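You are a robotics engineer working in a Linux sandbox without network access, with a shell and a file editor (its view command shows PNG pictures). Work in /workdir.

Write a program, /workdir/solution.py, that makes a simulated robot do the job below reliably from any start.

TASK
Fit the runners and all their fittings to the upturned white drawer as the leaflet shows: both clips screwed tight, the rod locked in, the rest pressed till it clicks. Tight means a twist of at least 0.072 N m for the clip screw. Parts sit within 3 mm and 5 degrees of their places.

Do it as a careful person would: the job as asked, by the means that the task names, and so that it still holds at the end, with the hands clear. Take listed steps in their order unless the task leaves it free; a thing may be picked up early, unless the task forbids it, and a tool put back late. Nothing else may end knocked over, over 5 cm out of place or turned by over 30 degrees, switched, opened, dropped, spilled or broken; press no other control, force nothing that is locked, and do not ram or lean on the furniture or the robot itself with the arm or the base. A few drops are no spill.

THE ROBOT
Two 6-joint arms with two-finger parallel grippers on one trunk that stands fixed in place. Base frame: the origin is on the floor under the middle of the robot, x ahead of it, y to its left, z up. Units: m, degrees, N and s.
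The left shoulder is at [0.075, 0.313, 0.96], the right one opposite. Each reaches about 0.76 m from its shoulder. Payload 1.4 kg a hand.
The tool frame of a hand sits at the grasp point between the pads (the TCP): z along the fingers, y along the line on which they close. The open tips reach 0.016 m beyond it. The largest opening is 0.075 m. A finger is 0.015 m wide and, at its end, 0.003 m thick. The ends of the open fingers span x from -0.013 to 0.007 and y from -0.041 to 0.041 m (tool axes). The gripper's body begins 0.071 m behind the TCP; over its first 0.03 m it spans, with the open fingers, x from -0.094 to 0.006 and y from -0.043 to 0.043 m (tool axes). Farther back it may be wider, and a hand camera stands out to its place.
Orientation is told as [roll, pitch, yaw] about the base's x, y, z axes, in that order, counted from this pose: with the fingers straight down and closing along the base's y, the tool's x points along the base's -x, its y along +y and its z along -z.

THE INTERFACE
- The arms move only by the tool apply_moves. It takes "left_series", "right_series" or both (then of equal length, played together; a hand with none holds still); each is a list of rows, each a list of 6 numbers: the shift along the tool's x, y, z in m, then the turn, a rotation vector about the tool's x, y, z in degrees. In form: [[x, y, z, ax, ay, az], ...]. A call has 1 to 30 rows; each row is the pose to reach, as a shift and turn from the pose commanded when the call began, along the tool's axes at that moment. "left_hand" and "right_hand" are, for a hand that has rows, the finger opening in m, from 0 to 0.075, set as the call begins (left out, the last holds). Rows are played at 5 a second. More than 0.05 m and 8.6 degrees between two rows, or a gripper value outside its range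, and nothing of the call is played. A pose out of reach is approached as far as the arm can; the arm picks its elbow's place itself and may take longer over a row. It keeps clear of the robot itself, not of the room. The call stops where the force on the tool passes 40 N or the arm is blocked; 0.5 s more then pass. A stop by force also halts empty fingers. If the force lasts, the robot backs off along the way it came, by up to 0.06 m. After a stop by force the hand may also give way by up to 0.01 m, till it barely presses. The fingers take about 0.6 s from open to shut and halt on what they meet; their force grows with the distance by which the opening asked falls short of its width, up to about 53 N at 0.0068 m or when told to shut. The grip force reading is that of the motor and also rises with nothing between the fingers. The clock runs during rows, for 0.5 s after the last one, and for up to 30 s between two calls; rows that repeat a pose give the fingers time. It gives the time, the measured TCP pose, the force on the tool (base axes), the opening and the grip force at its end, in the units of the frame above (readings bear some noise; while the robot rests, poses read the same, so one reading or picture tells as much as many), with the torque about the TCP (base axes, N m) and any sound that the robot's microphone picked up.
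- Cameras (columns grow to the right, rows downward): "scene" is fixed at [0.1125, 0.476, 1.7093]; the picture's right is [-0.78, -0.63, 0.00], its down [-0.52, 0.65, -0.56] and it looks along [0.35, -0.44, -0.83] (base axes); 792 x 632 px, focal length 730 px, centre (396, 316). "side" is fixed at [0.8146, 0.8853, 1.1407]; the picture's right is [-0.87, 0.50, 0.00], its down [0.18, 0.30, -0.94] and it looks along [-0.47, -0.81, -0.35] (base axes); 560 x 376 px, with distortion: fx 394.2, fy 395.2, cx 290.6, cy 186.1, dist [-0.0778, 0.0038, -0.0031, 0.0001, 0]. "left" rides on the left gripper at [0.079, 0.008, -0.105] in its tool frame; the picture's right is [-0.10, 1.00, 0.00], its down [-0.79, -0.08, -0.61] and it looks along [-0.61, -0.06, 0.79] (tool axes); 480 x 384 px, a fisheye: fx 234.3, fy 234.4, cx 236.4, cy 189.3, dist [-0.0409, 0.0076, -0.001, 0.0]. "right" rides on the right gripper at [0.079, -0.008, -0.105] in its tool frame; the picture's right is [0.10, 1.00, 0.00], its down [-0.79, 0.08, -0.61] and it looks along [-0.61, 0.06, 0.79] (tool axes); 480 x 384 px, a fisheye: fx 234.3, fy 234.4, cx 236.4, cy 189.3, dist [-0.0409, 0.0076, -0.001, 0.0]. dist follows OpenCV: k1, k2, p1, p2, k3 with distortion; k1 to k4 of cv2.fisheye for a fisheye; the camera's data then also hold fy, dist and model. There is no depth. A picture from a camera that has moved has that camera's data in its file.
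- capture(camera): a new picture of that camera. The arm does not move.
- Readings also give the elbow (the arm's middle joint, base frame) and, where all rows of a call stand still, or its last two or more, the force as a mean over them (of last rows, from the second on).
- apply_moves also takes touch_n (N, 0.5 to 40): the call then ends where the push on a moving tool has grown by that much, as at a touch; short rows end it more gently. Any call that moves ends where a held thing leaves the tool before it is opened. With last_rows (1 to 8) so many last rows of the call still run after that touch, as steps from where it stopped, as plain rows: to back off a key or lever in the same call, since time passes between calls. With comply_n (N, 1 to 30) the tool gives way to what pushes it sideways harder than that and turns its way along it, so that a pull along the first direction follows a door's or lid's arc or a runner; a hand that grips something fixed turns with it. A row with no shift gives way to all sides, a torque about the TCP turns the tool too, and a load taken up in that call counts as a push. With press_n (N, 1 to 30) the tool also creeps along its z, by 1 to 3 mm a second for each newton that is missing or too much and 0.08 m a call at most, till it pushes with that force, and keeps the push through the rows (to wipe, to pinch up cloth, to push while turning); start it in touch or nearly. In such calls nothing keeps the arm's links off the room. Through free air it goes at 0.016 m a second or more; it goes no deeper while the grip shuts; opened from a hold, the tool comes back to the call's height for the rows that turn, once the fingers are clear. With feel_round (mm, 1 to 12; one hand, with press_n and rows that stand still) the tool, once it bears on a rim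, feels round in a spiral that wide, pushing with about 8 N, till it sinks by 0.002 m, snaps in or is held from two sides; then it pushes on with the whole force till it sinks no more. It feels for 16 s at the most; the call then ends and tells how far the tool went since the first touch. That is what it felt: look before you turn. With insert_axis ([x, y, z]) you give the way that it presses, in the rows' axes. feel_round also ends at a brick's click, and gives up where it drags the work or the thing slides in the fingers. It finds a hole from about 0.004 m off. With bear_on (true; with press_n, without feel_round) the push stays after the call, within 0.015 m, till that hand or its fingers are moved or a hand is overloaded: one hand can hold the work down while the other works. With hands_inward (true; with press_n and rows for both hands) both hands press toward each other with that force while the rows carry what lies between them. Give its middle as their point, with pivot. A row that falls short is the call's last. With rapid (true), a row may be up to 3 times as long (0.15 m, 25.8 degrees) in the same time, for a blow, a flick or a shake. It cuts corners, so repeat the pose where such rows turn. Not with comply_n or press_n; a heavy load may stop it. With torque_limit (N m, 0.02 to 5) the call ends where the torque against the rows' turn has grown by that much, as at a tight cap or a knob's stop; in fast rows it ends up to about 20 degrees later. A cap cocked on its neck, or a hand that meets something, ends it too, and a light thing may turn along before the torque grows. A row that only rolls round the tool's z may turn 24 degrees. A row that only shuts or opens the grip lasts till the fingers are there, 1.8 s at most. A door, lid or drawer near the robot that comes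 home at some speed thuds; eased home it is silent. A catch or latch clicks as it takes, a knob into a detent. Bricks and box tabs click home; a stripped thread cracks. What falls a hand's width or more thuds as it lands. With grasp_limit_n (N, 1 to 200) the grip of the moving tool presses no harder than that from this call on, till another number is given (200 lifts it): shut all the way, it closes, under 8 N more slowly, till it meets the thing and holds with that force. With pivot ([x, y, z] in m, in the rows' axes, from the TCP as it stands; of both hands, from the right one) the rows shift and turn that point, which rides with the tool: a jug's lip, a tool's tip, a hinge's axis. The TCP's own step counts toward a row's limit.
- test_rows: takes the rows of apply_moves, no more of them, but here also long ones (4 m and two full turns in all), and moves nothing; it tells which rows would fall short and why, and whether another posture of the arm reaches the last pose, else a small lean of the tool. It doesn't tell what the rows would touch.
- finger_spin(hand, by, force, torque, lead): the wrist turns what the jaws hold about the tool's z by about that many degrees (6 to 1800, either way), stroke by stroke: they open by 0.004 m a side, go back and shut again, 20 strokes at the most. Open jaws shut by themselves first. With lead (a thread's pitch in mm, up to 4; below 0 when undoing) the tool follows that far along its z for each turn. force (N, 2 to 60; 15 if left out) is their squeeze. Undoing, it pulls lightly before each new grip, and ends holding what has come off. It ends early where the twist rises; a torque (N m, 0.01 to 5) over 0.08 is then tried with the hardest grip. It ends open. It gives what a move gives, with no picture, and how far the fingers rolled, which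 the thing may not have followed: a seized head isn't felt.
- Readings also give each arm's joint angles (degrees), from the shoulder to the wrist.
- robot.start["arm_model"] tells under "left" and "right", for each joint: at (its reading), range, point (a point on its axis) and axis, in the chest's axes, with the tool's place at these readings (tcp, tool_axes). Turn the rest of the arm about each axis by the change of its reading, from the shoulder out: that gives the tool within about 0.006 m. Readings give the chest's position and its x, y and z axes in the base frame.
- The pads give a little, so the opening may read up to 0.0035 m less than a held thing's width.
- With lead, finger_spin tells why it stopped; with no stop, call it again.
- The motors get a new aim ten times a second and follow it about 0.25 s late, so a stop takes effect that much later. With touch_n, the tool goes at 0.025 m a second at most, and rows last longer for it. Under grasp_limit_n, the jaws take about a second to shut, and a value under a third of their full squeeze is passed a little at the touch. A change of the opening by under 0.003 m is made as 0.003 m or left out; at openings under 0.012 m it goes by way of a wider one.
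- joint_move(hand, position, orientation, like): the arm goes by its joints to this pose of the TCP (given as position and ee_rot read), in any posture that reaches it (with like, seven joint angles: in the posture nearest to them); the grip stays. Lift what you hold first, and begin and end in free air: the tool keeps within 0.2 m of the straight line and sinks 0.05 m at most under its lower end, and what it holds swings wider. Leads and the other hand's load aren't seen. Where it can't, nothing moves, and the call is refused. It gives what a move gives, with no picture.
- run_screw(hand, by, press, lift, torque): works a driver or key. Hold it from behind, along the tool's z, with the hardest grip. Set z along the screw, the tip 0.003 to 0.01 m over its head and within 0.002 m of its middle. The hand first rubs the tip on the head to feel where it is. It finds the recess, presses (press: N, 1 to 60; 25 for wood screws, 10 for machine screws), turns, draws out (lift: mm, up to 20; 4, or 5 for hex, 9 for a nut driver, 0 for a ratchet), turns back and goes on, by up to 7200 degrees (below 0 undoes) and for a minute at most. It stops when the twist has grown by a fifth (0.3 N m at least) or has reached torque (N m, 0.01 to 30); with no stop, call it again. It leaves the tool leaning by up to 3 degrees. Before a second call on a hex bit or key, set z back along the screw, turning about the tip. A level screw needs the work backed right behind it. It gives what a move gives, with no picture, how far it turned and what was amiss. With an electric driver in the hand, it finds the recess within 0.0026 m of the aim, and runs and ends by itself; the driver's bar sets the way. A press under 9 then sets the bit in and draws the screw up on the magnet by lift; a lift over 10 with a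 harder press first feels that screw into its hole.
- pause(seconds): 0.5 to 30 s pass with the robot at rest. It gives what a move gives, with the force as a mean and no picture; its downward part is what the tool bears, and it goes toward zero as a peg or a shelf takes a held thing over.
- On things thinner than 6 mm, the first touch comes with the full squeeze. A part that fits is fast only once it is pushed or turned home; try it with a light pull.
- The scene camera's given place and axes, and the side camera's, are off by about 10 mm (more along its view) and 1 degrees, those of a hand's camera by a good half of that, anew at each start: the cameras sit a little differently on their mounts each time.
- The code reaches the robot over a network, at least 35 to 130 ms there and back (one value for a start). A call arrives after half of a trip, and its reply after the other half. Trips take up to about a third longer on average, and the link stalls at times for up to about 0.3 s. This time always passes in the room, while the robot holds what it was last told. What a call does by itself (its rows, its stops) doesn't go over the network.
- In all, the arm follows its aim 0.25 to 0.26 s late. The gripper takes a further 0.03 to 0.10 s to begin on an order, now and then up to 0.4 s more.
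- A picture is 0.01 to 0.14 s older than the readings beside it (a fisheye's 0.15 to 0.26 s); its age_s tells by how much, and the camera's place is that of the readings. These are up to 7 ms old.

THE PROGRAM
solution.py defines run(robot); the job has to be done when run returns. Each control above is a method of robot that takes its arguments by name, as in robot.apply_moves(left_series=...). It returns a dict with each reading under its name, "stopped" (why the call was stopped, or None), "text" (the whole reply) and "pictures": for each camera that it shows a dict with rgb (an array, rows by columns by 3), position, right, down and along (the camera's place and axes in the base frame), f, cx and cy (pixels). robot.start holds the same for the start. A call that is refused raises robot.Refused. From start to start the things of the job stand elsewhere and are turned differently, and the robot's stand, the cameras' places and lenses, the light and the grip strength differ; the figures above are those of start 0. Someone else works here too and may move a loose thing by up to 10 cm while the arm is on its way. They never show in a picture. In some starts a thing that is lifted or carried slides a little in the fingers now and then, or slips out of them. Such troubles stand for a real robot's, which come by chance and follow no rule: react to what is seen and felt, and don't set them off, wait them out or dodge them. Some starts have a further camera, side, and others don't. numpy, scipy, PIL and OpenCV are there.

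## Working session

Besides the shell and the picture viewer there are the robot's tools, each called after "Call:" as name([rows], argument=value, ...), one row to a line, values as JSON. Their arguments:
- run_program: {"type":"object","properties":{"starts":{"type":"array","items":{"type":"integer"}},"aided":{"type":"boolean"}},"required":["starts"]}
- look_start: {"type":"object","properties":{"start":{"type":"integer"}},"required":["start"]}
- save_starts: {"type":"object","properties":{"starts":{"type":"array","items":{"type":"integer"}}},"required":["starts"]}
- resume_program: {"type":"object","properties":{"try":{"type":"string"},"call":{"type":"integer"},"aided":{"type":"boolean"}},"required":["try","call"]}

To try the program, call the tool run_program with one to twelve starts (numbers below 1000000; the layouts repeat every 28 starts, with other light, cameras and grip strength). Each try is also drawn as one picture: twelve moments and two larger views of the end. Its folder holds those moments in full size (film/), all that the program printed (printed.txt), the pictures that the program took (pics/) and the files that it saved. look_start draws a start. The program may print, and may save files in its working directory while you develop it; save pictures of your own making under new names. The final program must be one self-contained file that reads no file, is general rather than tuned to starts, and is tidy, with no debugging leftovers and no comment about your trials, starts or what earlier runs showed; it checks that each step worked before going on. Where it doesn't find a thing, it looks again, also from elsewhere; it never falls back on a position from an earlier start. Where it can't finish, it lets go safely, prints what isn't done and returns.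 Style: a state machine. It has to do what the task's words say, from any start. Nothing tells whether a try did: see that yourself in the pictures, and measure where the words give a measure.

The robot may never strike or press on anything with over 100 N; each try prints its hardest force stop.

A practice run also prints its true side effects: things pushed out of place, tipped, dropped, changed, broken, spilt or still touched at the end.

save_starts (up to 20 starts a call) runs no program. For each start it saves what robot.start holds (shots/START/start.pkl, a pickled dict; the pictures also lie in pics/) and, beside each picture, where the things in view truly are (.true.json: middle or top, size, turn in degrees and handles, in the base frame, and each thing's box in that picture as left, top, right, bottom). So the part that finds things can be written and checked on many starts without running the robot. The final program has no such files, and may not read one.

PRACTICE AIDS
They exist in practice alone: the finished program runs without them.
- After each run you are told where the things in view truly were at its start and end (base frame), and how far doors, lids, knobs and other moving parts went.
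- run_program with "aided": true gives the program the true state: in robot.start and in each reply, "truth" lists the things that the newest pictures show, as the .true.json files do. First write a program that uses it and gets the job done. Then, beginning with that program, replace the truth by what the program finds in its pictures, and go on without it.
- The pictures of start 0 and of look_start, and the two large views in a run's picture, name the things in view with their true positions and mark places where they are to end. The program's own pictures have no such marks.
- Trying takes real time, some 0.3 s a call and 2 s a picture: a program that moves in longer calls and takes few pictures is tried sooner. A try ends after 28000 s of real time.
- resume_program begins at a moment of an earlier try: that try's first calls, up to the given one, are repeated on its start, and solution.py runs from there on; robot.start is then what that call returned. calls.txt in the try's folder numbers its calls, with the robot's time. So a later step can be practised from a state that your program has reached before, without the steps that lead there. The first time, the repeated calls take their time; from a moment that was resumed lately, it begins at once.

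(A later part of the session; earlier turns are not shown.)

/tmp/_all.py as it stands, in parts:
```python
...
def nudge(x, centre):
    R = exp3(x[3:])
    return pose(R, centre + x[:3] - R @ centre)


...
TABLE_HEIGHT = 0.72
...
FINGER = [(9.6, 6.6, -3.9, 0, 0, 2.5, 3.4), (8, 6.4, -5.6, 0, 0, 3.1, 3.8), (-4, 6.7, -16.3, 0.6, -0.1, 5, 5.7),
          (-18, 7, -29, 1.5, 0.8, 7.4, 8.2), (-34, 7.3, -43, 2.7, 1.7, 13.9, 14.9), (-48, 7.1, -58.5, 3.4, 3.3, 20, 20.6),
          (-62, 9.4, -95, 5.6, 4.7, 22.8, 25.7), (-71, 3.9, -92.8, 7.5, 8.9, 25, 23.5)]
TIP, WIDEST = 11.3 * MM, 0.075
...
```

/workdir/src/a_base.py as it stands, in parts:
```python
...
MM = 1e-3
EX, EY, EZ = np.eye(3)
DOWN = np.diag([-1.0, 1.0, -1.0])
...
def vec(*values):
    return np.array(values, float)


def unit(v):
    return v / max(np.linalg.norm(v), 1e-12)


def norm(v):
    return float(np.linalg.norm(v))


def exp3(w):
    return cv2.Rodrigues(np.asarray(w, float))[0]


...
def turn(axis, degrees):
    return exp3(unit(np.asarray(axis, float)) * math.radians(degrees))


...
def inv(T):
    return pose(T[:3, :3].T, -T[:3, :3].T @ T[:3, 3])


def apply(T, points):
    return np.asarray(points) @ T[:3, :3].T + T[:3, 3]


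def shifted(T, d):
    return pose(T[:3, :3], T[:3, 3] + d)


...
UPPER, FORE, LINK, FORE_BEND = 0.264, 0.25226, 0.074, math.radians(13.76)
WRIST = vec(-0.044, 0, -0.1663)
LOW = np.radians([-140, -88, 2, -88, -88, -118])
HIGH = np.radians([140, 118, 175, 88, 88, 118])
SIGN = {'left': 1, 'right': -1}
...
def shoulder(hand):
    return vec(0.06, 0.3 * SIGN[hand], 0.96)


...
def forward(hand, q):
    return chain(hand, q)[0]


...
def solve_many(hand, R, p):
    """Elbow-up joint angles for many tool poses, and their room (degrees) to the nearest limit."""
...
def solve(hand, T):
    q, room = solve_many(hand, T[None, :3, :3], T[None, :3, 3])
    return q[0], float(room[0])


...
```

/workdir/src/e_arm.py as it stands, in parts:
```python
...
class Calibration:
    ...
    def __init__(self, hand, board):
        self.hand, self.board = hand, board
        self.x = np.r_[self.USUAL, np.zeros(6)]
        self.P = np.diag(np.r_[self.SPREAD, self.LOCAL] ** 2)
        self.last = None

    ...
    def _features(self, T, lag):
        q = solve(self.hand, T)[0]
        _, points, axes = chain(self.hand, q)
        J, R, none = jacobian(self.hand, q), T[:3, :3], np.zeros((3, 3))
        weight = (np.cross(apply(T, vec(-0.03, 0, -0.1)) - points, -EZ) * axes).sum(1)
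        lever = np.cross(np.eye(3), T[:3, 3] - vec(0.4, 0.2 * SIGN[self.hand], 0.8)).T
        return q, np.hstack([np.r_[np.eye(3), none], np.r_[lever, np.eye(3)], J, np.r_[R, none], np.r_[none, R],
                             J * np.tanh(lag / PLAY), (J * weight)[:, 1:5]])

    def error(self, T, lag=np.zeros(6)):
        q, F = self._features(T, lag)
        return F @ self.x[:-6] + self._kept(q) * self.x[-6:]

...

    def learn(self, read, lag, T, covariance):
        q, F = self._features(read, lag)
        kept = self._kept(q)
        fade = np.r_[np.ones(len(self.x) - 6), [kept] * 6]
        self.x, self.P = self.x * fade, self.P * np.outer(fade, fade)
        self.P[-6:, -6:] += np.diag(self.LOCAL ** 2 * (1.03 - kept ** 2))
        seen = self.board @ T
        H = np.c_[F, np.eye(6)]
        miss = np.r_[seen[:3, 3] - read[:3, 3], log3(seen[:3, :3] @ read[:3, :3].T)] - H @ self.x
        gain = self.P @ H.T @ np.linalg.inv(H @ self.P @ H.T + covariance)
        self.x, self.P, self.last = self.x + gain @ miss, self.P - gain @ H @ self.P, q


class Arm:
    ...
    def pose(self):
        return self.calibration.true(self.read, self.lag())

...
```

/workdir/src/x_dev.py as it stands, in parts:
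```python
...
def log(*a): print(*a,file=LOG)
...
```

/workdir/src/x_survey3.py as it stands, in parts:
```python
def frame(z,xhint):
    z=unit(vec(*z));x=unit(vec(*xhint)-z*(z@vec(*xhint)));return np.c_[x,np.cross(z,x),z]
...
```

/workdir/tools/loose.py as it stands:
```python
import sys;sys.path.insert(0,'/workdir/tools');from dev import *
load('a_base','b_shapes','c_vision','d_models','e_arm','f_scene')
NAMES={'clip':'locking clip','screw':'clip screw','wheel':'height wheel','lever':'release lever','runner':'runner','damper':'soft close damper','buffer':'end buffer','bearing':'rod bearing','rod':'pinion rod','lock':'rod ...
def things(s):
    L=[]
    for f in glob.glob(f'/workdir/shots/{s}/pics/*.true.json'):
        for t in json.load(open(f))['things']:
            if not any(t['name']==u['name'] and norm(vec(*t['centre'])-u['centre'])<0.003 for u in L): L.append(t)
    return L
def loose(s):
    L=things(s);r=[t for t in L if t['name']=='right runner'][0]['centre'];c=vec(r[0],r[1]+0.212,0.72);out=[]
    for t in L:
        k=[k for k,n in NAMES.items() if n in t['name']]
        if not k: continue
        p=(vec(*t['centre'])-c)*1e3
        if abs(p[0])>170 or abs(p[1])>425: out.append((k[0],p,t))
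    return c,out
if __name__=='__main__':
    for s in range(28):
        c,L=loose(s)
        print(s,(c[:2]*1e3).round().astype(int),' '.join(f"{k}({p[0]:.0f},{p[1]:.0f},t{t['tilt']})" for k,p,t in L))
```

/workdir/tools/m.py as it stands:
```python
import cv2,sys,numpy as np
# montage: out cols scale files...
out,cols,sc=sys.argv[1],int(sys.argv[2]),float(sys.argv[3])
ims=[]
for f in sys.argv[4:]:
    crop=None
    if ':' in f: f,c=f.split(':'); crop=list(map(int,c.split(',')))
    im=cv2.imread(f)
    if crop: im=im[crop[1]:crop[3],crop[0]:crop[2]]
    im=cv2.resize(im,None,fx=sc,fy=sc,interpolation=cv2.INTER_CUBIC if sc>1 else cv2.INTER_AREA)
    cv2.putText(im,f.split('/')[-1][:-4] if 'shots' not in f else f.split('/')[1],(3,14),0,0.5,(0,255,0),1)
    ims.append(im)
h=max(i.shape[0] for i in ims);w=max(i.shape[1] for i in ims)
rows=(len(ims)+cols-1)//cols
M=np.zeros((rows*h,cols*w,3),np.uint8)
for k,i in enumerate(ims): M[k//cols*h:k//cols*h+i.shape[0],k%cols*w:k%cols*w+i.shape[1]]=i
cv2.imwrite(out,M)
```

View /workdir/v/a.png

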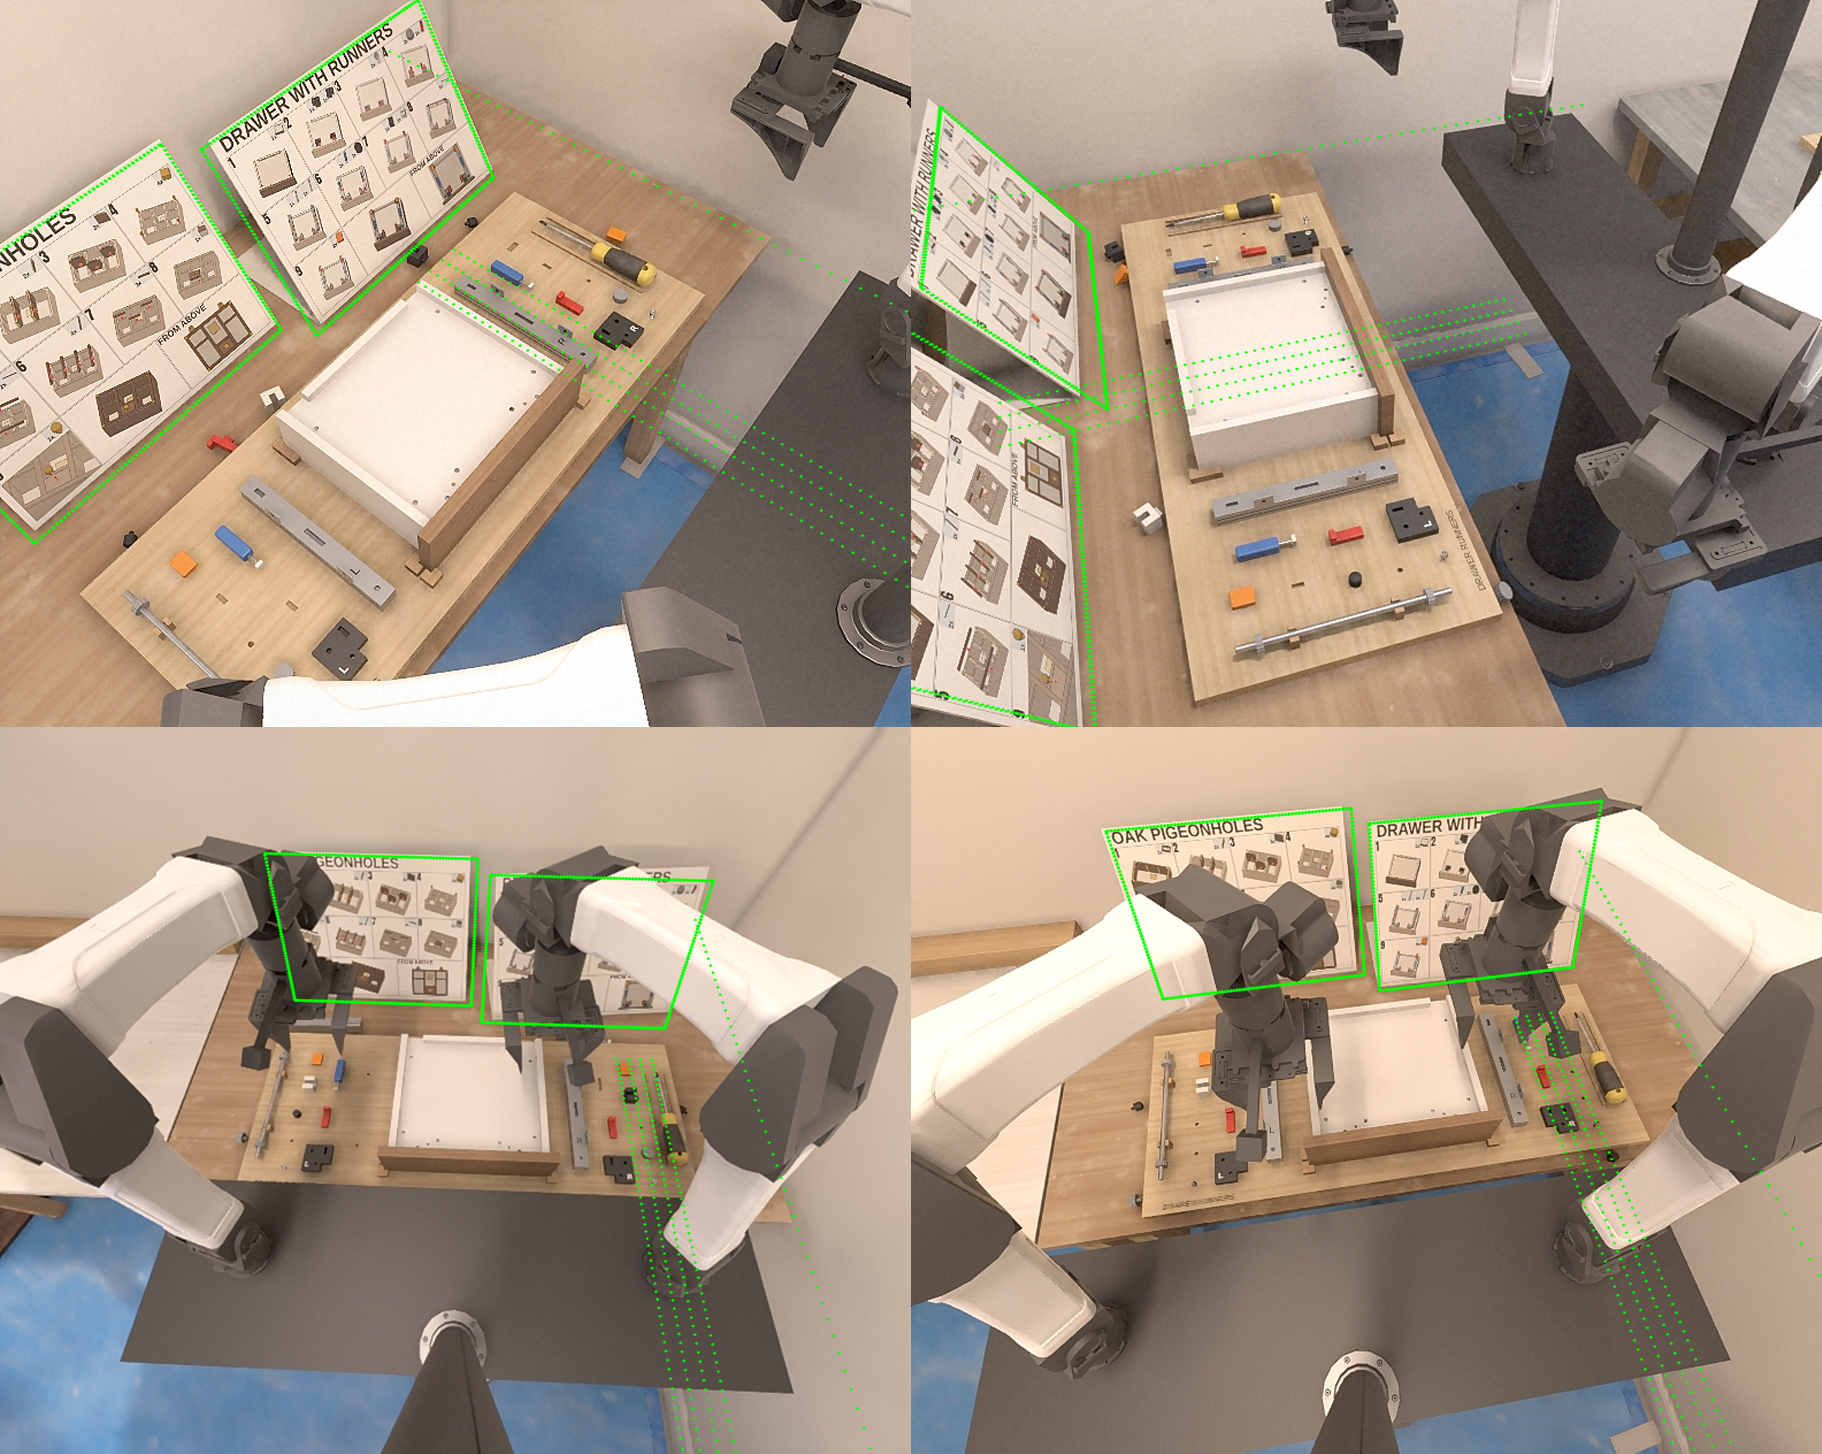

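```bash
cd /workdir
cat > src/g_space.py <<'E'


# ---------------------------------------------------------------- free space

MARGINS = (0.5, 1.5, 2.5, 4, 6, 9, 13, 18)
HEADROOM = (0.3, 0.7, 1.0, 1.2, 4, 8, 12, 17)
BALLS = (21, 35, 47)
CORNER, CELLS = vec(-0.48, -0.68), (940, 1360)
TRAVEL = 5


def hand_points():
    """Points on a hand's skin in mm, with the finger that carries each and how much extra room it wants."""
    rows = []
    profile = np.array(FINGER)[::-1]
    for z in (TIP / MM, 8, 5, 2, -1, -4, -8, -13, -18, -24, -30, -37, -45, -53, -62, -71):
        near, far, a, b, c, d = (np.interp(z, profile[:, 0], profile[:, k]) for k in range(1, 7))
        zone = int(z < -6) + int(z < -32)
        for s in np.linspace(0, 1, 2 + int((near - far) / (7, 10, 20)[zone])):
            skin = [c + s * (d - c)] + [a + s * (b - a)] * (s in (0, 1))
            rows += [[near + s * (far - near), side * y, z, side, zone] for y in skin for side in (1, -1)]
    rows += [[x, y, z, 0, 2] for x in (-94, -69, -44, -19, 6) for y in (-43, 0, 43) for z in (-71, -86, -101) if y or x in (-94, 6)]
    rows += [[-88, 0, -115, 0, 2], [10, 0, -114, 0, 3], [35, 0, -114, 0, 3], [58, 0, -114, 0, 3]]
    return np.array(sorted(rows, key=lambda row: row[4]), np.float32)


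SKIN = hand_points()
TIP_SKIN = int((SKIN[:, 4] == 0).sum())


def skin_at(R, p, opening, rows=SKIN):
    points = (rows[:, :3] * MM) @ R.transpose(0, 2, 1).astype(np.float32) + p[:, None].astype(np.float32)
    return points + rows[:, 3:4] * (R[:, :, 1] * (np.asarray(opening) / 2).reshape(-1, 1)).astype(np.float32)[:, None]


def balls_at(hand, R, p, q):
    """Centres of the balls that cover camera, motors and forearm, with the size class of each."""
    on_hand = np.array([[87, 8.5 * SIGN[hand], -115], [-44, 0, -110], [-44, 0, -140]]) * MM @ R.transpose(0, 2, 1) + p[:, None]
    wrist = p + R @ WRIST
    c, s = np.cos(q[:, 5:]), np.sin(q[:, 5:])
    across = c * R[:, :, 0] - s * R[:, :, 1]
    c, s = np.cos(q[:, 4:5]), np.sin(q[:, 4:5])
    knuckle = wrist - LINK * (s * np.cross(R[:, :, 2], across) + c * R[:, :, 2])
    on_arm = np.stack([wrist, wrist - 0.06 * across, knuckle], 1)
    return np.concatenate([on_hand, on_arm], 1), np.array([0, 1, 1, 2, 2, 2])


def paint_heights(heights, bodies):
    for body in bodies:
        for s in body.shape.solids:
            if s.flat:
                continue
            V = apply(body.T, s.V)
            low = np.clip(np.floor((V[:, :2].min(0) - CORNER) / MM), 0, CELLS).astype(int)
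            high = np.clip(np.ceil((V[:, :2].max(0) - CORNER) / MM), 0, CELLS).astype(int)
            x, y = (CORNER[k] + (np.arange(low[k], high[k]) + 0.5) * MM for k in (0, 1))
            top, bottom = np.full((len(x), len(y)), 1.0), np.full((len(x), len(y)), -1.0)
            for n, d in zip(s.N @ body.T[:3, :3].T, s.D):
                level = -(d - n @ body.T[:3, 3] + n[0] * x[:, None] + n[1] * y) / (n[2] if abs(n[2]) > 1e-5 else 1e-5)
                top, bottom = (np.minimum(top, level), bottom) if n[2] > -1e-5 else (top, np.maximum(bottom, level))
            window = heights[low[0]:high[0], low[1]:high[1]]
            np.maximum(window, np.where(top >= bottom, top * 1e4, -1000).astype(np.int16), out=window)
    return heights


def disk(radius):
    s = np.arange(-int(radius + 0.5), int(radius + 0.5) + 1)
    return (np.hypot(s[:, None], s) <= radius + 0.5).astype(np.uint8)


class Space:
    """Height maps of what stands on the table, grown by several margins."""

    def __init__(self, ground, bodies):
        self.heights = grown = paint_heights(ground.copy(), bodies)
        self.fine = np.empty((len(MARGINS), *CELLS), np.int16)
        reached = 0
        for k, (margin, headroom) in enumerate(zip(MARGINS, HEADROOM)):
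            grown, reached = cv2.dilate(grown, disk(int(margin + 0.5) - reached)), int(margin + 0.5)
            self.fine[k] = grown + int(10 * headroom)
        small = cv2.dilate(self.heights, np.ones((4, 4), np.uint8), anchor=(0, 0))[::4, ::4]
        self.coarse = np.array([np.max([cv2.dilate(small, disk(s * r / 4)) + int(10 * r * math.sqrt(1 - max(s - 0.2, 0) ** 2))
                                        for s in (0.3, 0.55, 0.8, 1.0)], 0) for r in BALLS])

    @staticmethod
    def cells(points, size=1):
        i, j = (np.clip(((points[..., k] - CORNER[k]) * (1000 / size)).astype(np.int32), 0, CELLS[k] // size - 1) for k in (0, 1))
        return i * (CELLS[1] // size) + j

    def height(self, points, level=None):
        return (self.heights if level is None else self.fine[level]).ravel()[self.cells(np.asarray(points))] * 1e-4

    def levels(self, points, zones, most):
        """For each set of points, how many of the margins it keeps: 0 means that it strikes something."""
        cells, z = self.cells(points) + zones * self.heights.size, points[..., 2] * 1e4
        kept, alive = np.zeros(len(points), int), np.arange(len(points))
        for level in range(most):
            at = np.minimum(cells[alive] + level * self.heights.size, cells[alive] % self.heights.size + self.fine[1:].size)
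            alive = alive[(z[alive] > self.fine.ravel()[at]).all(1)]
            kept[alive] += 1
        return kept

    def clearance(self, hand, R, p, q, opening, most=4, spare=0.0):
        """The number of margins that the hand keeps at each of these poses."""
        opening = np.broadcast_to(opening, len(p))
        centres, sizes = balls_at(hand, R, p, q)
        over = centres[..., 2] - self.coarse.ravel()[self.cells(centres, 4) + sizes * self.coarse[0].size] * 1e-4
        kept = np.where(over.min(1) > spare, most, 0)
        for rows in (SKIN[:TIP_SKIN], SKIN[TIP_SKIN:]):
            alive = np.flatnonzero(kept)
            for i in np.array_split(alive, 1 + len(alive) // 2000):
                kept[i] = np.minimum(kept[i], self.levels(skin_at(R[i], p[i], opening[i], rows), rows[:, 4].astype(np.int32), most))
        return kept

    def sight(self, eyes, point):
        """Whether the point can be seen from each of these places."""
        s = np.r_[np.arange(0.004, 0.04, 0.004), np.arange(0.04, 0.2, 0.01)]
        ways = (eyes - point) / np.linalg.norm(eyes - point, axis=1, keepdims=True)
        line = point + ways[:, None] * s[:, None]
        return (line[..., 2] > self.height(line)).all(1)


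def stack(poses):
    poses = np.asarray(poses)
    return poses[:, :3, :3], poses[:, :3, 3]


def route(arm, space, goal, load=None):
    """Joint angles to pass on the way to the joint angles goal, clear of everything; load is points in the tool frame."""
    hand, start = arm.hand, arm.q

    def raised(q, height, back):
        T = forward(hand, q)
        inward = unit((shoulder(hand) - T[:3, 3]) * vec(1, 1, 0))
        return np.clip(solve(hand, shifted(T, height * EZ + back * inward))[0], LOW + 0.06, HIGH - 0.06)

    def kept(stops):
        path = np.vstack([np.linspace(a, b, 2 + int(np.abs(b - a).max() / 0.03)) for a, b in zip(stops, stops[1:])])
        R, p = arm.calibration.true_many(path)
        levels = space.clearance(hand, R, p, path, arm.opening, TRAVEL + 1, 0.006)
        if load is not None:
            levels = np.minimum(levels, space.levels(load @ R.transpose(0, 2, 1) + p[:, None], 0, TRAVEL + 1))
        ends = [np.linalg.norm(p - p[k], axis=1) + 0.15 * np.abs(path - path[k]).max(1) for k in (0, -1)]
        wanted = np.minimum(np.minimum(levels[0] + ends[0] // 0.02, levels[-1] + ends[1] // 0.02), TRAVEL + 1)
        return float(np.sum(np.maximum(wanted - levels, 0) ** 2 * (1 + 3 * (levels < 2))))

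    plans = [[start, goal]]
    low = [forward(hand, q)[2, 3] - TABLE_HEIGHT for q in (start, goal)]
    for top in (0.06, 0.1, 0.14, 0.18, 0.22, 0.27):
        for back in (0.0, 0.05, -0.06):
            lifts = [[raised(q, h, back * (h > 0.03)) for h in sorted({min(top - z, 0.03), top - z}) if h > 0]
                     for q, z in zip((start, goal), low)]
            plans.append([start] + lifts[0] + lifts[1][::-1] + [goal])
    for top in (0.2, 0.27):
        lifts = [raised(q, max(top - z, 0), 0) for q, z in zip((start, goal), low)]
        plans.append([start, lifts[0], arm.rest, lifts[1], goal])
    faults = []
    for plan in plans:
        faults.append(kept(plan))
        if faults[-1] == 0:
            break
    return plans[int(np.argmin(faults))][1:], min(faults)


def attitudes(leans, step):
    """Tool orientations: every lean in every direction, with every roll."""
    turns = [turn(EZ, a) @ turn(EY, -lean) @ turn(EZ, roll - a) @ DOWN for lean in leans
             for a in np.arange(0, 360, 360 / max(1, round(360 * math.sin(math.radians(lean)) / step)))
             for roll in np.arange(-180, 180, step)]
    return np.array(turns)


VIEW_ATTITUDES = attitudes((0, 15, 30, 45, 60), 20)
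VIEW_RAYS = np.array([[0, -0.15, 1], [0, -0.5, 1], [0.45, -0.25, 1], [-0.45, -0.25, 1], [0, 0.1, 1]])


def viewpoint(arm, space, point, distance, others=(), steep=1.0):
    """Joint angles from which the hand's camera sees the point well, and from another side than the others did."""
    rays = VIEW_RAYS / np.linalg.norm(VIEW_RAYS, axis=1, keepdims=True)
    spots = np.vstack([apply(arm.mount, rays * distance * s) for s in (1, 1.25, 1.6, 2.1)])
    R = np.repeat(VIEW_ATTITUDES, len(spots), 0)
    p = point - (VIEW_ATTITUDES @ spots.T).transpose(0, 2, 1).reshape(-1, 3)
    q, room = arm.calibration.joints_many(R, p)
    eyes = p + R @ arm.mount[:3, 3]
    far = np.linalg.norm(eyes - point, axis=1)
    ways = (eyes - point) / far[:, None]
    cost = 3 * np.log(far / distance) + steep * 3 * (1 - ways[:, 2]) + 0.5 * np.abs(q - arm.q).max(1) \
        + np.tile([0, 0.2, 0.3, 0.3, 0.3], len(p) // len(rays))
    for eye in others:
        cost += 4 * np.exp(-(np.degrees(np.arccos(np.clip(ways @ unit(eye - point), -1, 1))) / 32) ** 2)
    order = np.flatnonzero(room > 4)
    order = order[np.argsort(cost[order])][:1500]
    if not len(order):
        return None
    free = space.clearance(arm.hand, R[order], p[order], q[order], WIDEST, TRAVEL + 2, 0.012) > TRAVEL + 1
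    hidden = sum(~space.sight(eyes[order], point + d * EZ) for d in (0.0, 0.006, 0.014))
    total = cost[order] + hidden + 100 * ~free
    return q[order[total.argmin()]] if total.min() < 50 else None
E
python - <<'E'
s=open('/workdir/src/e_arm.py').read()
s=s.replace('''    def learn(self, read''','''    def true_many(self, path):
        """The tool's true orientations and places along a path of joint angles."""
        reads = [forward(self.hand, q) for q in path]
        marks = np.unique(np.linspace(0, len(path) - 1, 6).astype(int))
        errors = np.array([self.error(reads[i]) for i in marks])
        e = np.stack([np.interp(np.arange(len(path)), marks, column) for column in errors.T], 1)
        R, p = np.array(reads)[:, :3, :3], np.array(reads)[:, :3, 3]
        back = inv(self.board)
        return back[:3, :3] @ Rotation.from_rotvec(e[:, 3:]).as_matrix() @ R, apply(back, p + e[:, :3])

    def joints_many(self, R, p):
        """Joint angles, and their room, at which the tool truly has these many poses."""
        x = self.x
        world = inv(nudge(x[:6], self.pivot)) @ self.board
        tool = inv(pose(exp3(x[15:18]), x[12:15]))
        R = world[:3, :3] @ R
        q, _ = solve_many(self.hand, R @ tool[:3, :3], apply(world, p) + R @ tool[:3, 3])
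        R = R @ tool[:3, :3]
        mass = apply(world, p) + R @ vec(-0.03, 0, -0.1) - shoulder(self.hand)
        out = np.hypot(mass[:, 0], mass[:, 1]) - 0.02 - UPPER * np.sin(q[:, 1])
        arms = np.c_[out + UPPER * np.sin(q[:, 1]), out, out - FORE * np.sin(q[:, 1] + q[:, 2] - FORE_BEND)]
        bend = q[:, 2] - FORE_BEND
        beyond = solve_many(self.hand, R, apply(world, p) + R @ tool[:3, :3].T @ tool[:3, 3])[1]
        q = q - x[6:12]
        q[:, 1:4] -= arms * x[24:27]
        stretch = (np.degrees(np.minimum(bend, q[:, 2] - FORE_BEND)) - LEAST_BEND) / 2
        return q, np.where(bend > 0, np.minimum(np.degrees(np.minimum(q - LOW, HIGH - q).min(1)), stretch), np.minimum(beyond, -9))

    def learn(self, read''')
s=s.replace("""        self.hand, self.board = hand, board
""","""        self.hand, self.board, self.pivot = hand, board, vec(0.4, 0.2 * SIGN[hand], 0.8)
""")
s=s.replace("T[:3, 3] - vec(0.4, 0.2 * SIGN[self.hand], 0.8)","T[:3, 3] - self.pivot")
open('/workdir/src/e_arm.py','w').write(s)
E
grep -n "stretch" src/a_base.py
```

```text
150:    stretch = np.where(cosine < 1, (np.degrees(bend) - 16) / 2, -8 - 300 * (cosine - 1))
151:    return q, np.minimum(room, stretch)
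```

```bash
cd /workdir; ls; ls src tools runs; wc -l src/*; cat build.sh
```

```text
__pycache__
build.sh
pics
runs
shots
solution.py
src
start0
tools
v
runs:
003_start15
004_start0
005_start15
005_start20
006_start20
007_start16
008_start10
009_start10
010_start10
010_start16
011_start16
012_start1
012_start2
012_start3
012_start4
012_start5
012_start6
012_start7
013_start10
013_start38
014_start10
014_start122
014_start150
014_start38
014_start66
014_start94

src:
a_base.py
b_shapes.py
c_vision.py
d_models.py
e_arm.py
f_scene.py
g_space.py
x_dev.py
x_fric.py
x_fric2.py
x_ins.py
x_simple.py
x_survey.py
x_survey2.py
x_survey3.py

tools:
a.py
b.py
ba.py
c.py
c2.py
c3.py
c4.py
crops.py
dev.py
fit_grip.py
fit_scene.py
gm.py
loose.py
m.py
o1.py
o2.py
pm.py
t_board.py
t_leaf.py
  173 src/a_base.py
  143 src/b_shapes.py
  242 src/c_vision.py
  155 src/d_models.py
  188 src/e_arm.py
  104 src/f_scene.py
  198 src/g_space.py
   25 src/x_dev.py
   42 src/x_fric.py
   19 src/x_fric2.py
   68 src/x_ins.py
   31 src/x_simple.py
   22 src/x_survey.py
   12 src/x_survey2.py
   18 src/x_survey3.py
 1440 total
#!/bin/sh
# usage: build.sh module...   (core modules are always included)
cd /workdir/src && cat a_base.py b_shapes.py c_vision.py d_models.py e_arm.py f_scene.py $(for m in "$@"; do echo $m.py; done) > ../solution.py && python -m py_compile ../solution.py
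```

```bash
cd /workdir; cat src/a_base.py src/b_shapes.py
```

```text
import math
import time

import cv2
import numpy as np
from scipy.spatial import ConvexHull
from scipy.spatial.transform import Rotation

MM = 1e-3
EX, EY, EZ = np.eye(3)
DOWN = np.diag([-1.0, 1.0, -1.0])


# ---------------------------------------------------------------- rigid motions

def vec(*values):
    return np.array(values, float)


def unit(v):
    return v / max(np.linalg.norm(v), 1e-12)


def norm(v):
    return float(np.linalg.norm(v))


def exp3(w):
    return cv2.Rodrigues(np.asarray(w, float))[0]


def log3(R):
    return Rotation.from_matrix(R).as_rotvec()


def turn(axis, degrees):
    return exp3(unit(np.asarray(axis, float)) * math.radians(degrees))


def angle(R):
    return math.degrees(math.acos(min(1.0, max(-1.0, (R[0, 0] + R[1, 1] + R[2, 2] - 1) / 2))))


def between(a, b):
    return math.degrees(math.acos(min(1.0, max(-1.0, float(unit(a) @ unit(b))))))


def pose(R=None, p=(0, 0, 0)):
    T = np.eye(4)
    if R is not None:
        T[:3, :3] = R
    T[:3, 3] = p
    return T


def inv(T):
    return pose(T[:3, :3].T, -T[:3, :3].T @ T[:3, 3])


def apply(T, points):
    return np.asarray(points) @ T[:3, :3].T + T[:3, 3]


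def shifted(T, d):
    return pose(T[:3, :3], T[:3, 3] + d)


def blend(A, B, s):
    R = A[:3, :3] @ exp3(s * log3(A[:3, :3].T @ B[:3, :3]))
    return pose(R, A[:3, 3] + s * (B[:3, 3] - A[:3, 3]))


def gap(A, B):
    return norm(A[:3, 3] - B[:3, 3]), angle(A[:3, :3].T @ B[:3, :3])


def from_rpy(rpy):
    return Rotation.from_euler('xyz', rpy, degrees=True).as_matrix() @ DOWN


# ---------------------------------------------------------------- arm kinematics

UPPER, FORE, LINK, FORE_BEND = 0.264, 0.25226, 0.074, math.radians(13.76)
WRIST = vec(-0.044, 0, -0.1663)
LOW = np.radians([-140, -88, 2, -88, -88, -118])
HIGH = np.radians([140, 118, 175, 88, 88, 118])
SIGN = {'left': 1, 'right': -1}


def rot_x(a):
    c, s = math.cos(a), math.sin(a)
    return np.array([[1, 0, 0], [0, c, -s], [0, s, c]])


def rot_y(a):
    c, s = math.cos(a), math.sin(a)
    return np.array([[c, 0, s], [0, 1, 0], [-s, 0, c]])


def rot_z(a):
    c, s = math.cos(a), math.sin(a)
    return np.array([[c, -s, 0], [s, c, 0], [0, 0, 1]])


def shoulder(hand):
    return vec(0.06, 0.3 * SIGN[hand], 0.96)


def chain(hand, q):
    """The tool's pose, and a point on each joint's axis with that axis."""
    Z = rot_z(q[0])
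    along = lambda a: Z @ vec(math.sin(a), 0, math.cos(a))
    p1 = shoulder(hand) + 0.02 * Z[:, 0]
    p2 = p1 + UPPER * along(q[1])
    p3 = p2 + FORE * along(q[1] + q[2] - FORE_BEND)
    p4 = p3 + LINK * along(q[1] + q[2] + q[3])
    R4 = Z @ rot_y(q[1] + q[2] + q[3])
    R = R4 @ rot_x(q[4]) @ rot_z(q[5])
    points = np.array([shoulder(hand), p1, p2, p3, p4, p4])
    axes = np.array([EZ, Z[:, 1], Z[:, 1], Z[:, 1], R4[:, 0], R[:, 2]])
    return pose(R, p4 - R @ WRIST), points, axes


def forward(hand, q):
    return chain(hand, q)[0]


def jacobian(hand, q):
    T, points, axes = chain(hand, q)
    return np.vstack([np.cross(axes, T[:3, 3] - points).T, axes.T])


def solve_many(hand, R, p):
    """Elbow-up joint angles for many tool poses, and their room (degrees) to the nearest limit."""
    w = p + R @ WRIST - shoulder(hand)
    q0 = np.arctan2(w[:, 1], w[:, 0])
    c, s = np.cos(q0)[:, None], np.sin(q0)[:, None]
    radial, side = c * R[:, 0] + s * R[:, 1], c * R[:, 1] - s * R[:, 0]
    q4 = -np.arcsin(np.clip(side[:, 2], -1, 1))
    q5 = np.arctan2(side[:, 0], side[:, 1])
    total = np.arctan2(radial[:, 2], R[:, 2, 2]) % (2 * math.pi)
    r = np.hypot(w[:, 0], w[:, 1]) - 0.02 - LINK * np.sin(total)
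    z = w[:, 2] - LINK * np.cos(total)
    cosine = (r * r + z * z - UPPER ** 2 - FORE ** 2) / (2 * UPPER * FORE)
    bend = np.arccos(np.clip(cosine, -1, 1))
    q1 = np.arctan2(r, z) - np.arctan2(FORE * np.sin(bend), UPPER + FORE * np.cos(bend))
    q2 = bend + FORE_BEND
    q = np.stack([q0, q1, q2, total - q1 - q2, q4, q5], 1)
    room = np.degrees(np.minimum(q - LOW, HIGH - q).min(1))
    stretch = np.where(cosine < 1, (np.degrees(bend) - 16) / 2, -8 - 300 * (cosine - 1))
    return q, np.minimum(room, stretch)


def solve(hand, T):
    q, room = solve_many(hand, T[None, :3, :3], T[None, :3, 3])
    return q[0], float(room[0])


def read_joints(hand, reply):
    a = reply[hand + '_joint angles']
    m = -SIGN[hand]
    return np.radians([m * a[0], a[1], a[3], a[4], m * (a[5] - 90), m * a[6]])


def read_pose(hand, reply):
    return pose(from_rpy(reply[hand + '_ee_rot']), reply[hand + '_position'])


def rows_of(start, poses):
    back = inv(start)
    steps = [back @ T for T in poses]
    return [[float(v) for v in np.r_[S[:3, 3], np.degrees(log3(S[:3, :3]))]] for S in steps]


# ---------------------------------------------------------------- shapes: unions of convex solids, in mm

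PAINTS = {
    'unknown': (120, 110, 100), 'table': (150, 108, 76), 'board': (178, 138, 88), 'block': (150, 104, 60),
    'white': (215, 198, 184), 'walnut': (120, 80, 50), 'pit': (62, 46, 30), 'bore': (105, 92, 82),
    'black': (42, 38, 36), 'deep': (20, 18, 17), 'steel': (122, 116, 116), 'grey': (112, 106, 102),
    'red': (160, 36, 30), 'blue': (48, 72, 128), 'orange': (205, 92, 26), 'ivory': (200, 185, 162),
    'hand': (46, 42, 41), 'yellow': (200, 150, 50), 'paper': (205, 185, 162)}
PAINT = {name: i for i, name in enumerate(PAINTS)}
COLOURS = np.array(list(PAINTS.values()), np.float32)
MARK = 0.04


def box(paint, x0, x1, y0, y1, z0, z1):
    return paint, np.array([[x, y, z] for x in (x0, x1) for y in (y0, y1) for z in (z0, z1)], float)


def soft_box(paint, x0, x1, y0, y1, z0, z1, r):
    """A box with edges rounded by r."""
    h = math.sqrt(0.5)
    octant = np.array([[1, 0, 0], [0, 1, 0], [0, 0, 1], [h, h, 0], [h, 0, h], [0, h, h]]) * r
    inner = box(paint, x0 + r, x1 - r, y0 + r, y1 - r, z0 + r, z1 - r)[1]
    signs = box(paint, -1, 1, -1, 1, -1, 1)[1]
    return paint, np.vstack([c + s * octant for c, s in zip(inner, signs)])


def lathe(paint, x, y, profile, axis=2, sides=20):
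    """A convex body of revolution; profile lists (radius, place along the axis)."""
    a = np.arange(sides) * 2 * math.pi / sides
    grow = 2 / (1 + math.cos(math.pi / sides))
    V = np.vstack([np.c_[x + grow * r * np.cos(a), y + grow * r * np.sin(a), np.full(sides, z)] for r, z in profile])
    return paint, np.roll(V, axis - 2, 1)


def peg(paint, x, y, r, z0, z1, axis=2, sides=20):
    return lathe(paint, x, y, [(r, z0), (r, z1)], axis, sides)


def round_hole(paint, x, y, r, z):
    return peg(paint, x, y, r, z - MARK, z + MARK, sides=16)


def slot_hole(paint, x, y, length, width, z):
    return box(paint, x - length / 2, x + length / 2, y - width / 2, y + width / 2, z - MARK, z + MARK)


def mirrored(solids, side):
    return [(paint, V * [1, side, 1]) for paint, V in solids]


class Solid:
    def __init__(self, paint, V):
        self.paint, self.V = PAINT[paint], V
        hull = ConvexHull(V)
        planes, face = [], []
        for e in hull.equations:
            same = [i for i, p in enumerate(planes) if p[:3] @ e[:3] > 1 - 1e-7]
            face.append(same[0] if same else len(planes))
            if not same:
                planes.append(e)
        self.N, self.D = np.array(planes)[:, :3], np.array(planes)[:, 3]
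        self.edges = [(*np.delete(hull.simplices[i], k), face[i], face[j])
                      for i, near in enumerate(hull.neighbors) for k, j in enumerate(near) if face[i] < face[j]]
        self.centre = (V.min(0) + V.max(0)) / 2
        self.radius = np.linalg.norm(V - self.centre, axis=1).max()
        self.flat = np.ptp(V, axis=0).min() < 3 * MARK * MM


class Shape:
    """Convex solids with points spread along their edges."""

    def __init__(self, solids, spacing):
        self.solids = [Solid(paint, V * MM) for paint, V in solids]
        self.V = np.vstack([s.V for s in self.solids])
        self.centre = (self.V.min(0) + self.V.max(0)) / 2
        self.radius = np.linalg.norm(self.V - self.centre, axis=1).max()
        rows, first = [], 0
        for k, s in enumerate(self.solids):
            for a, b, f, g in s.edges:
                length = norm(s.V[a] - s.V[b])
                if length < 4 * MARK * MM or (s.flat and max(s.N[f][2], s.N[g][2]) < 0.9):
                    continue
                n = max(1, round(length / (spacing * MM * (0.5 if s.flat else 1))))
                rows += [[k, first + a, first + b, (i + 0.5) / n, *s.N[f], *s.N[g]] for i in range(n)]
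            first += len(s.V)
        rows = np.array(rows)
        self.owner, self.a, self.b = rows[:, :3].astype(int).T
        self.t, self.n1, self.n2 = rows[:, 3:4], rows[:, 4:7], rows[:, 7:10]
        self.points = self.V[self.a] * (1 - self.t) + self.V[self.b] * self.t
        along = self.V[self.b] - self.V[self.a]
        self.tangents = along / np.linalg.norm(along, axis=1, keepdims=True)
        self.crease = (self.n1 * self.n2).sum(1) < math.cos(math.radians(40))


class Body:
    """A shape at a pose."""

    def __init__(self, shape, T, name=''):
        self.shape, self.T, self.name = shape, T, name

    def moved(self, M):
        return Body(self.shape, M @ self.T, self.name)

    def centre(self):
        return apply(self.T, self.shape.centre)


def cast(origin, rays, bodies):
    """For unit rays from one origin: depth, body, solid, paint and normal of what each meets first."""
    n = len(rays)
    depth, which, part = np.full(n, np.inf), np.full(n, -1), np.full(n, -1)
    paint, normal = np.zeros(n, int), np.zeros((n, 3))
    for b, body in enumerate(bodies):
        R = body.T[:3, :3]
        o = (origin - body.T[:3, 3]) @ R
        near = _toward(rays, R @ (body.shape.centre - o), body.shape.radius)
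        if not len(near):
            continue
        local = rays[near] @ R
        for k, s in enumerate(body.shape.solids):
            pick = _toward(local, s.centre - o, s.radius)
            if not len(pick):
                continue
            outside = s.N @ o + s.D
            slope = s.N @ local[pick].T
            front = np.flatnonzero(outside > 0)
            if not len(front):
                continue
            enter = outside[front, None] / np.maximum(-slope[front], 1e-12)
            leave = (-outside[outside <= 0, None] / np.maximum(slope[outside <= 0], 1e-12)).min(0)
            t = enter.max(0)
            hit = (t < leave) & (t < depth[near[pick]])
            at = near[pick[hit]]
            depth[at], which[at], part[at], paint[at] = t[hit], b, k, s.paint
            normal[at] = s.N[front[enter[:, hit].argmax(0)]] @ R.T
    return depth, which, part, paint, normal


def _toward(rays, centre, radius):
    reach = centre @ centre - radius * radius
    return np.arange(len(rays)) if reach <= 0 else np.flatnonzero(rays @ centre > math.sqrt(reach))
```

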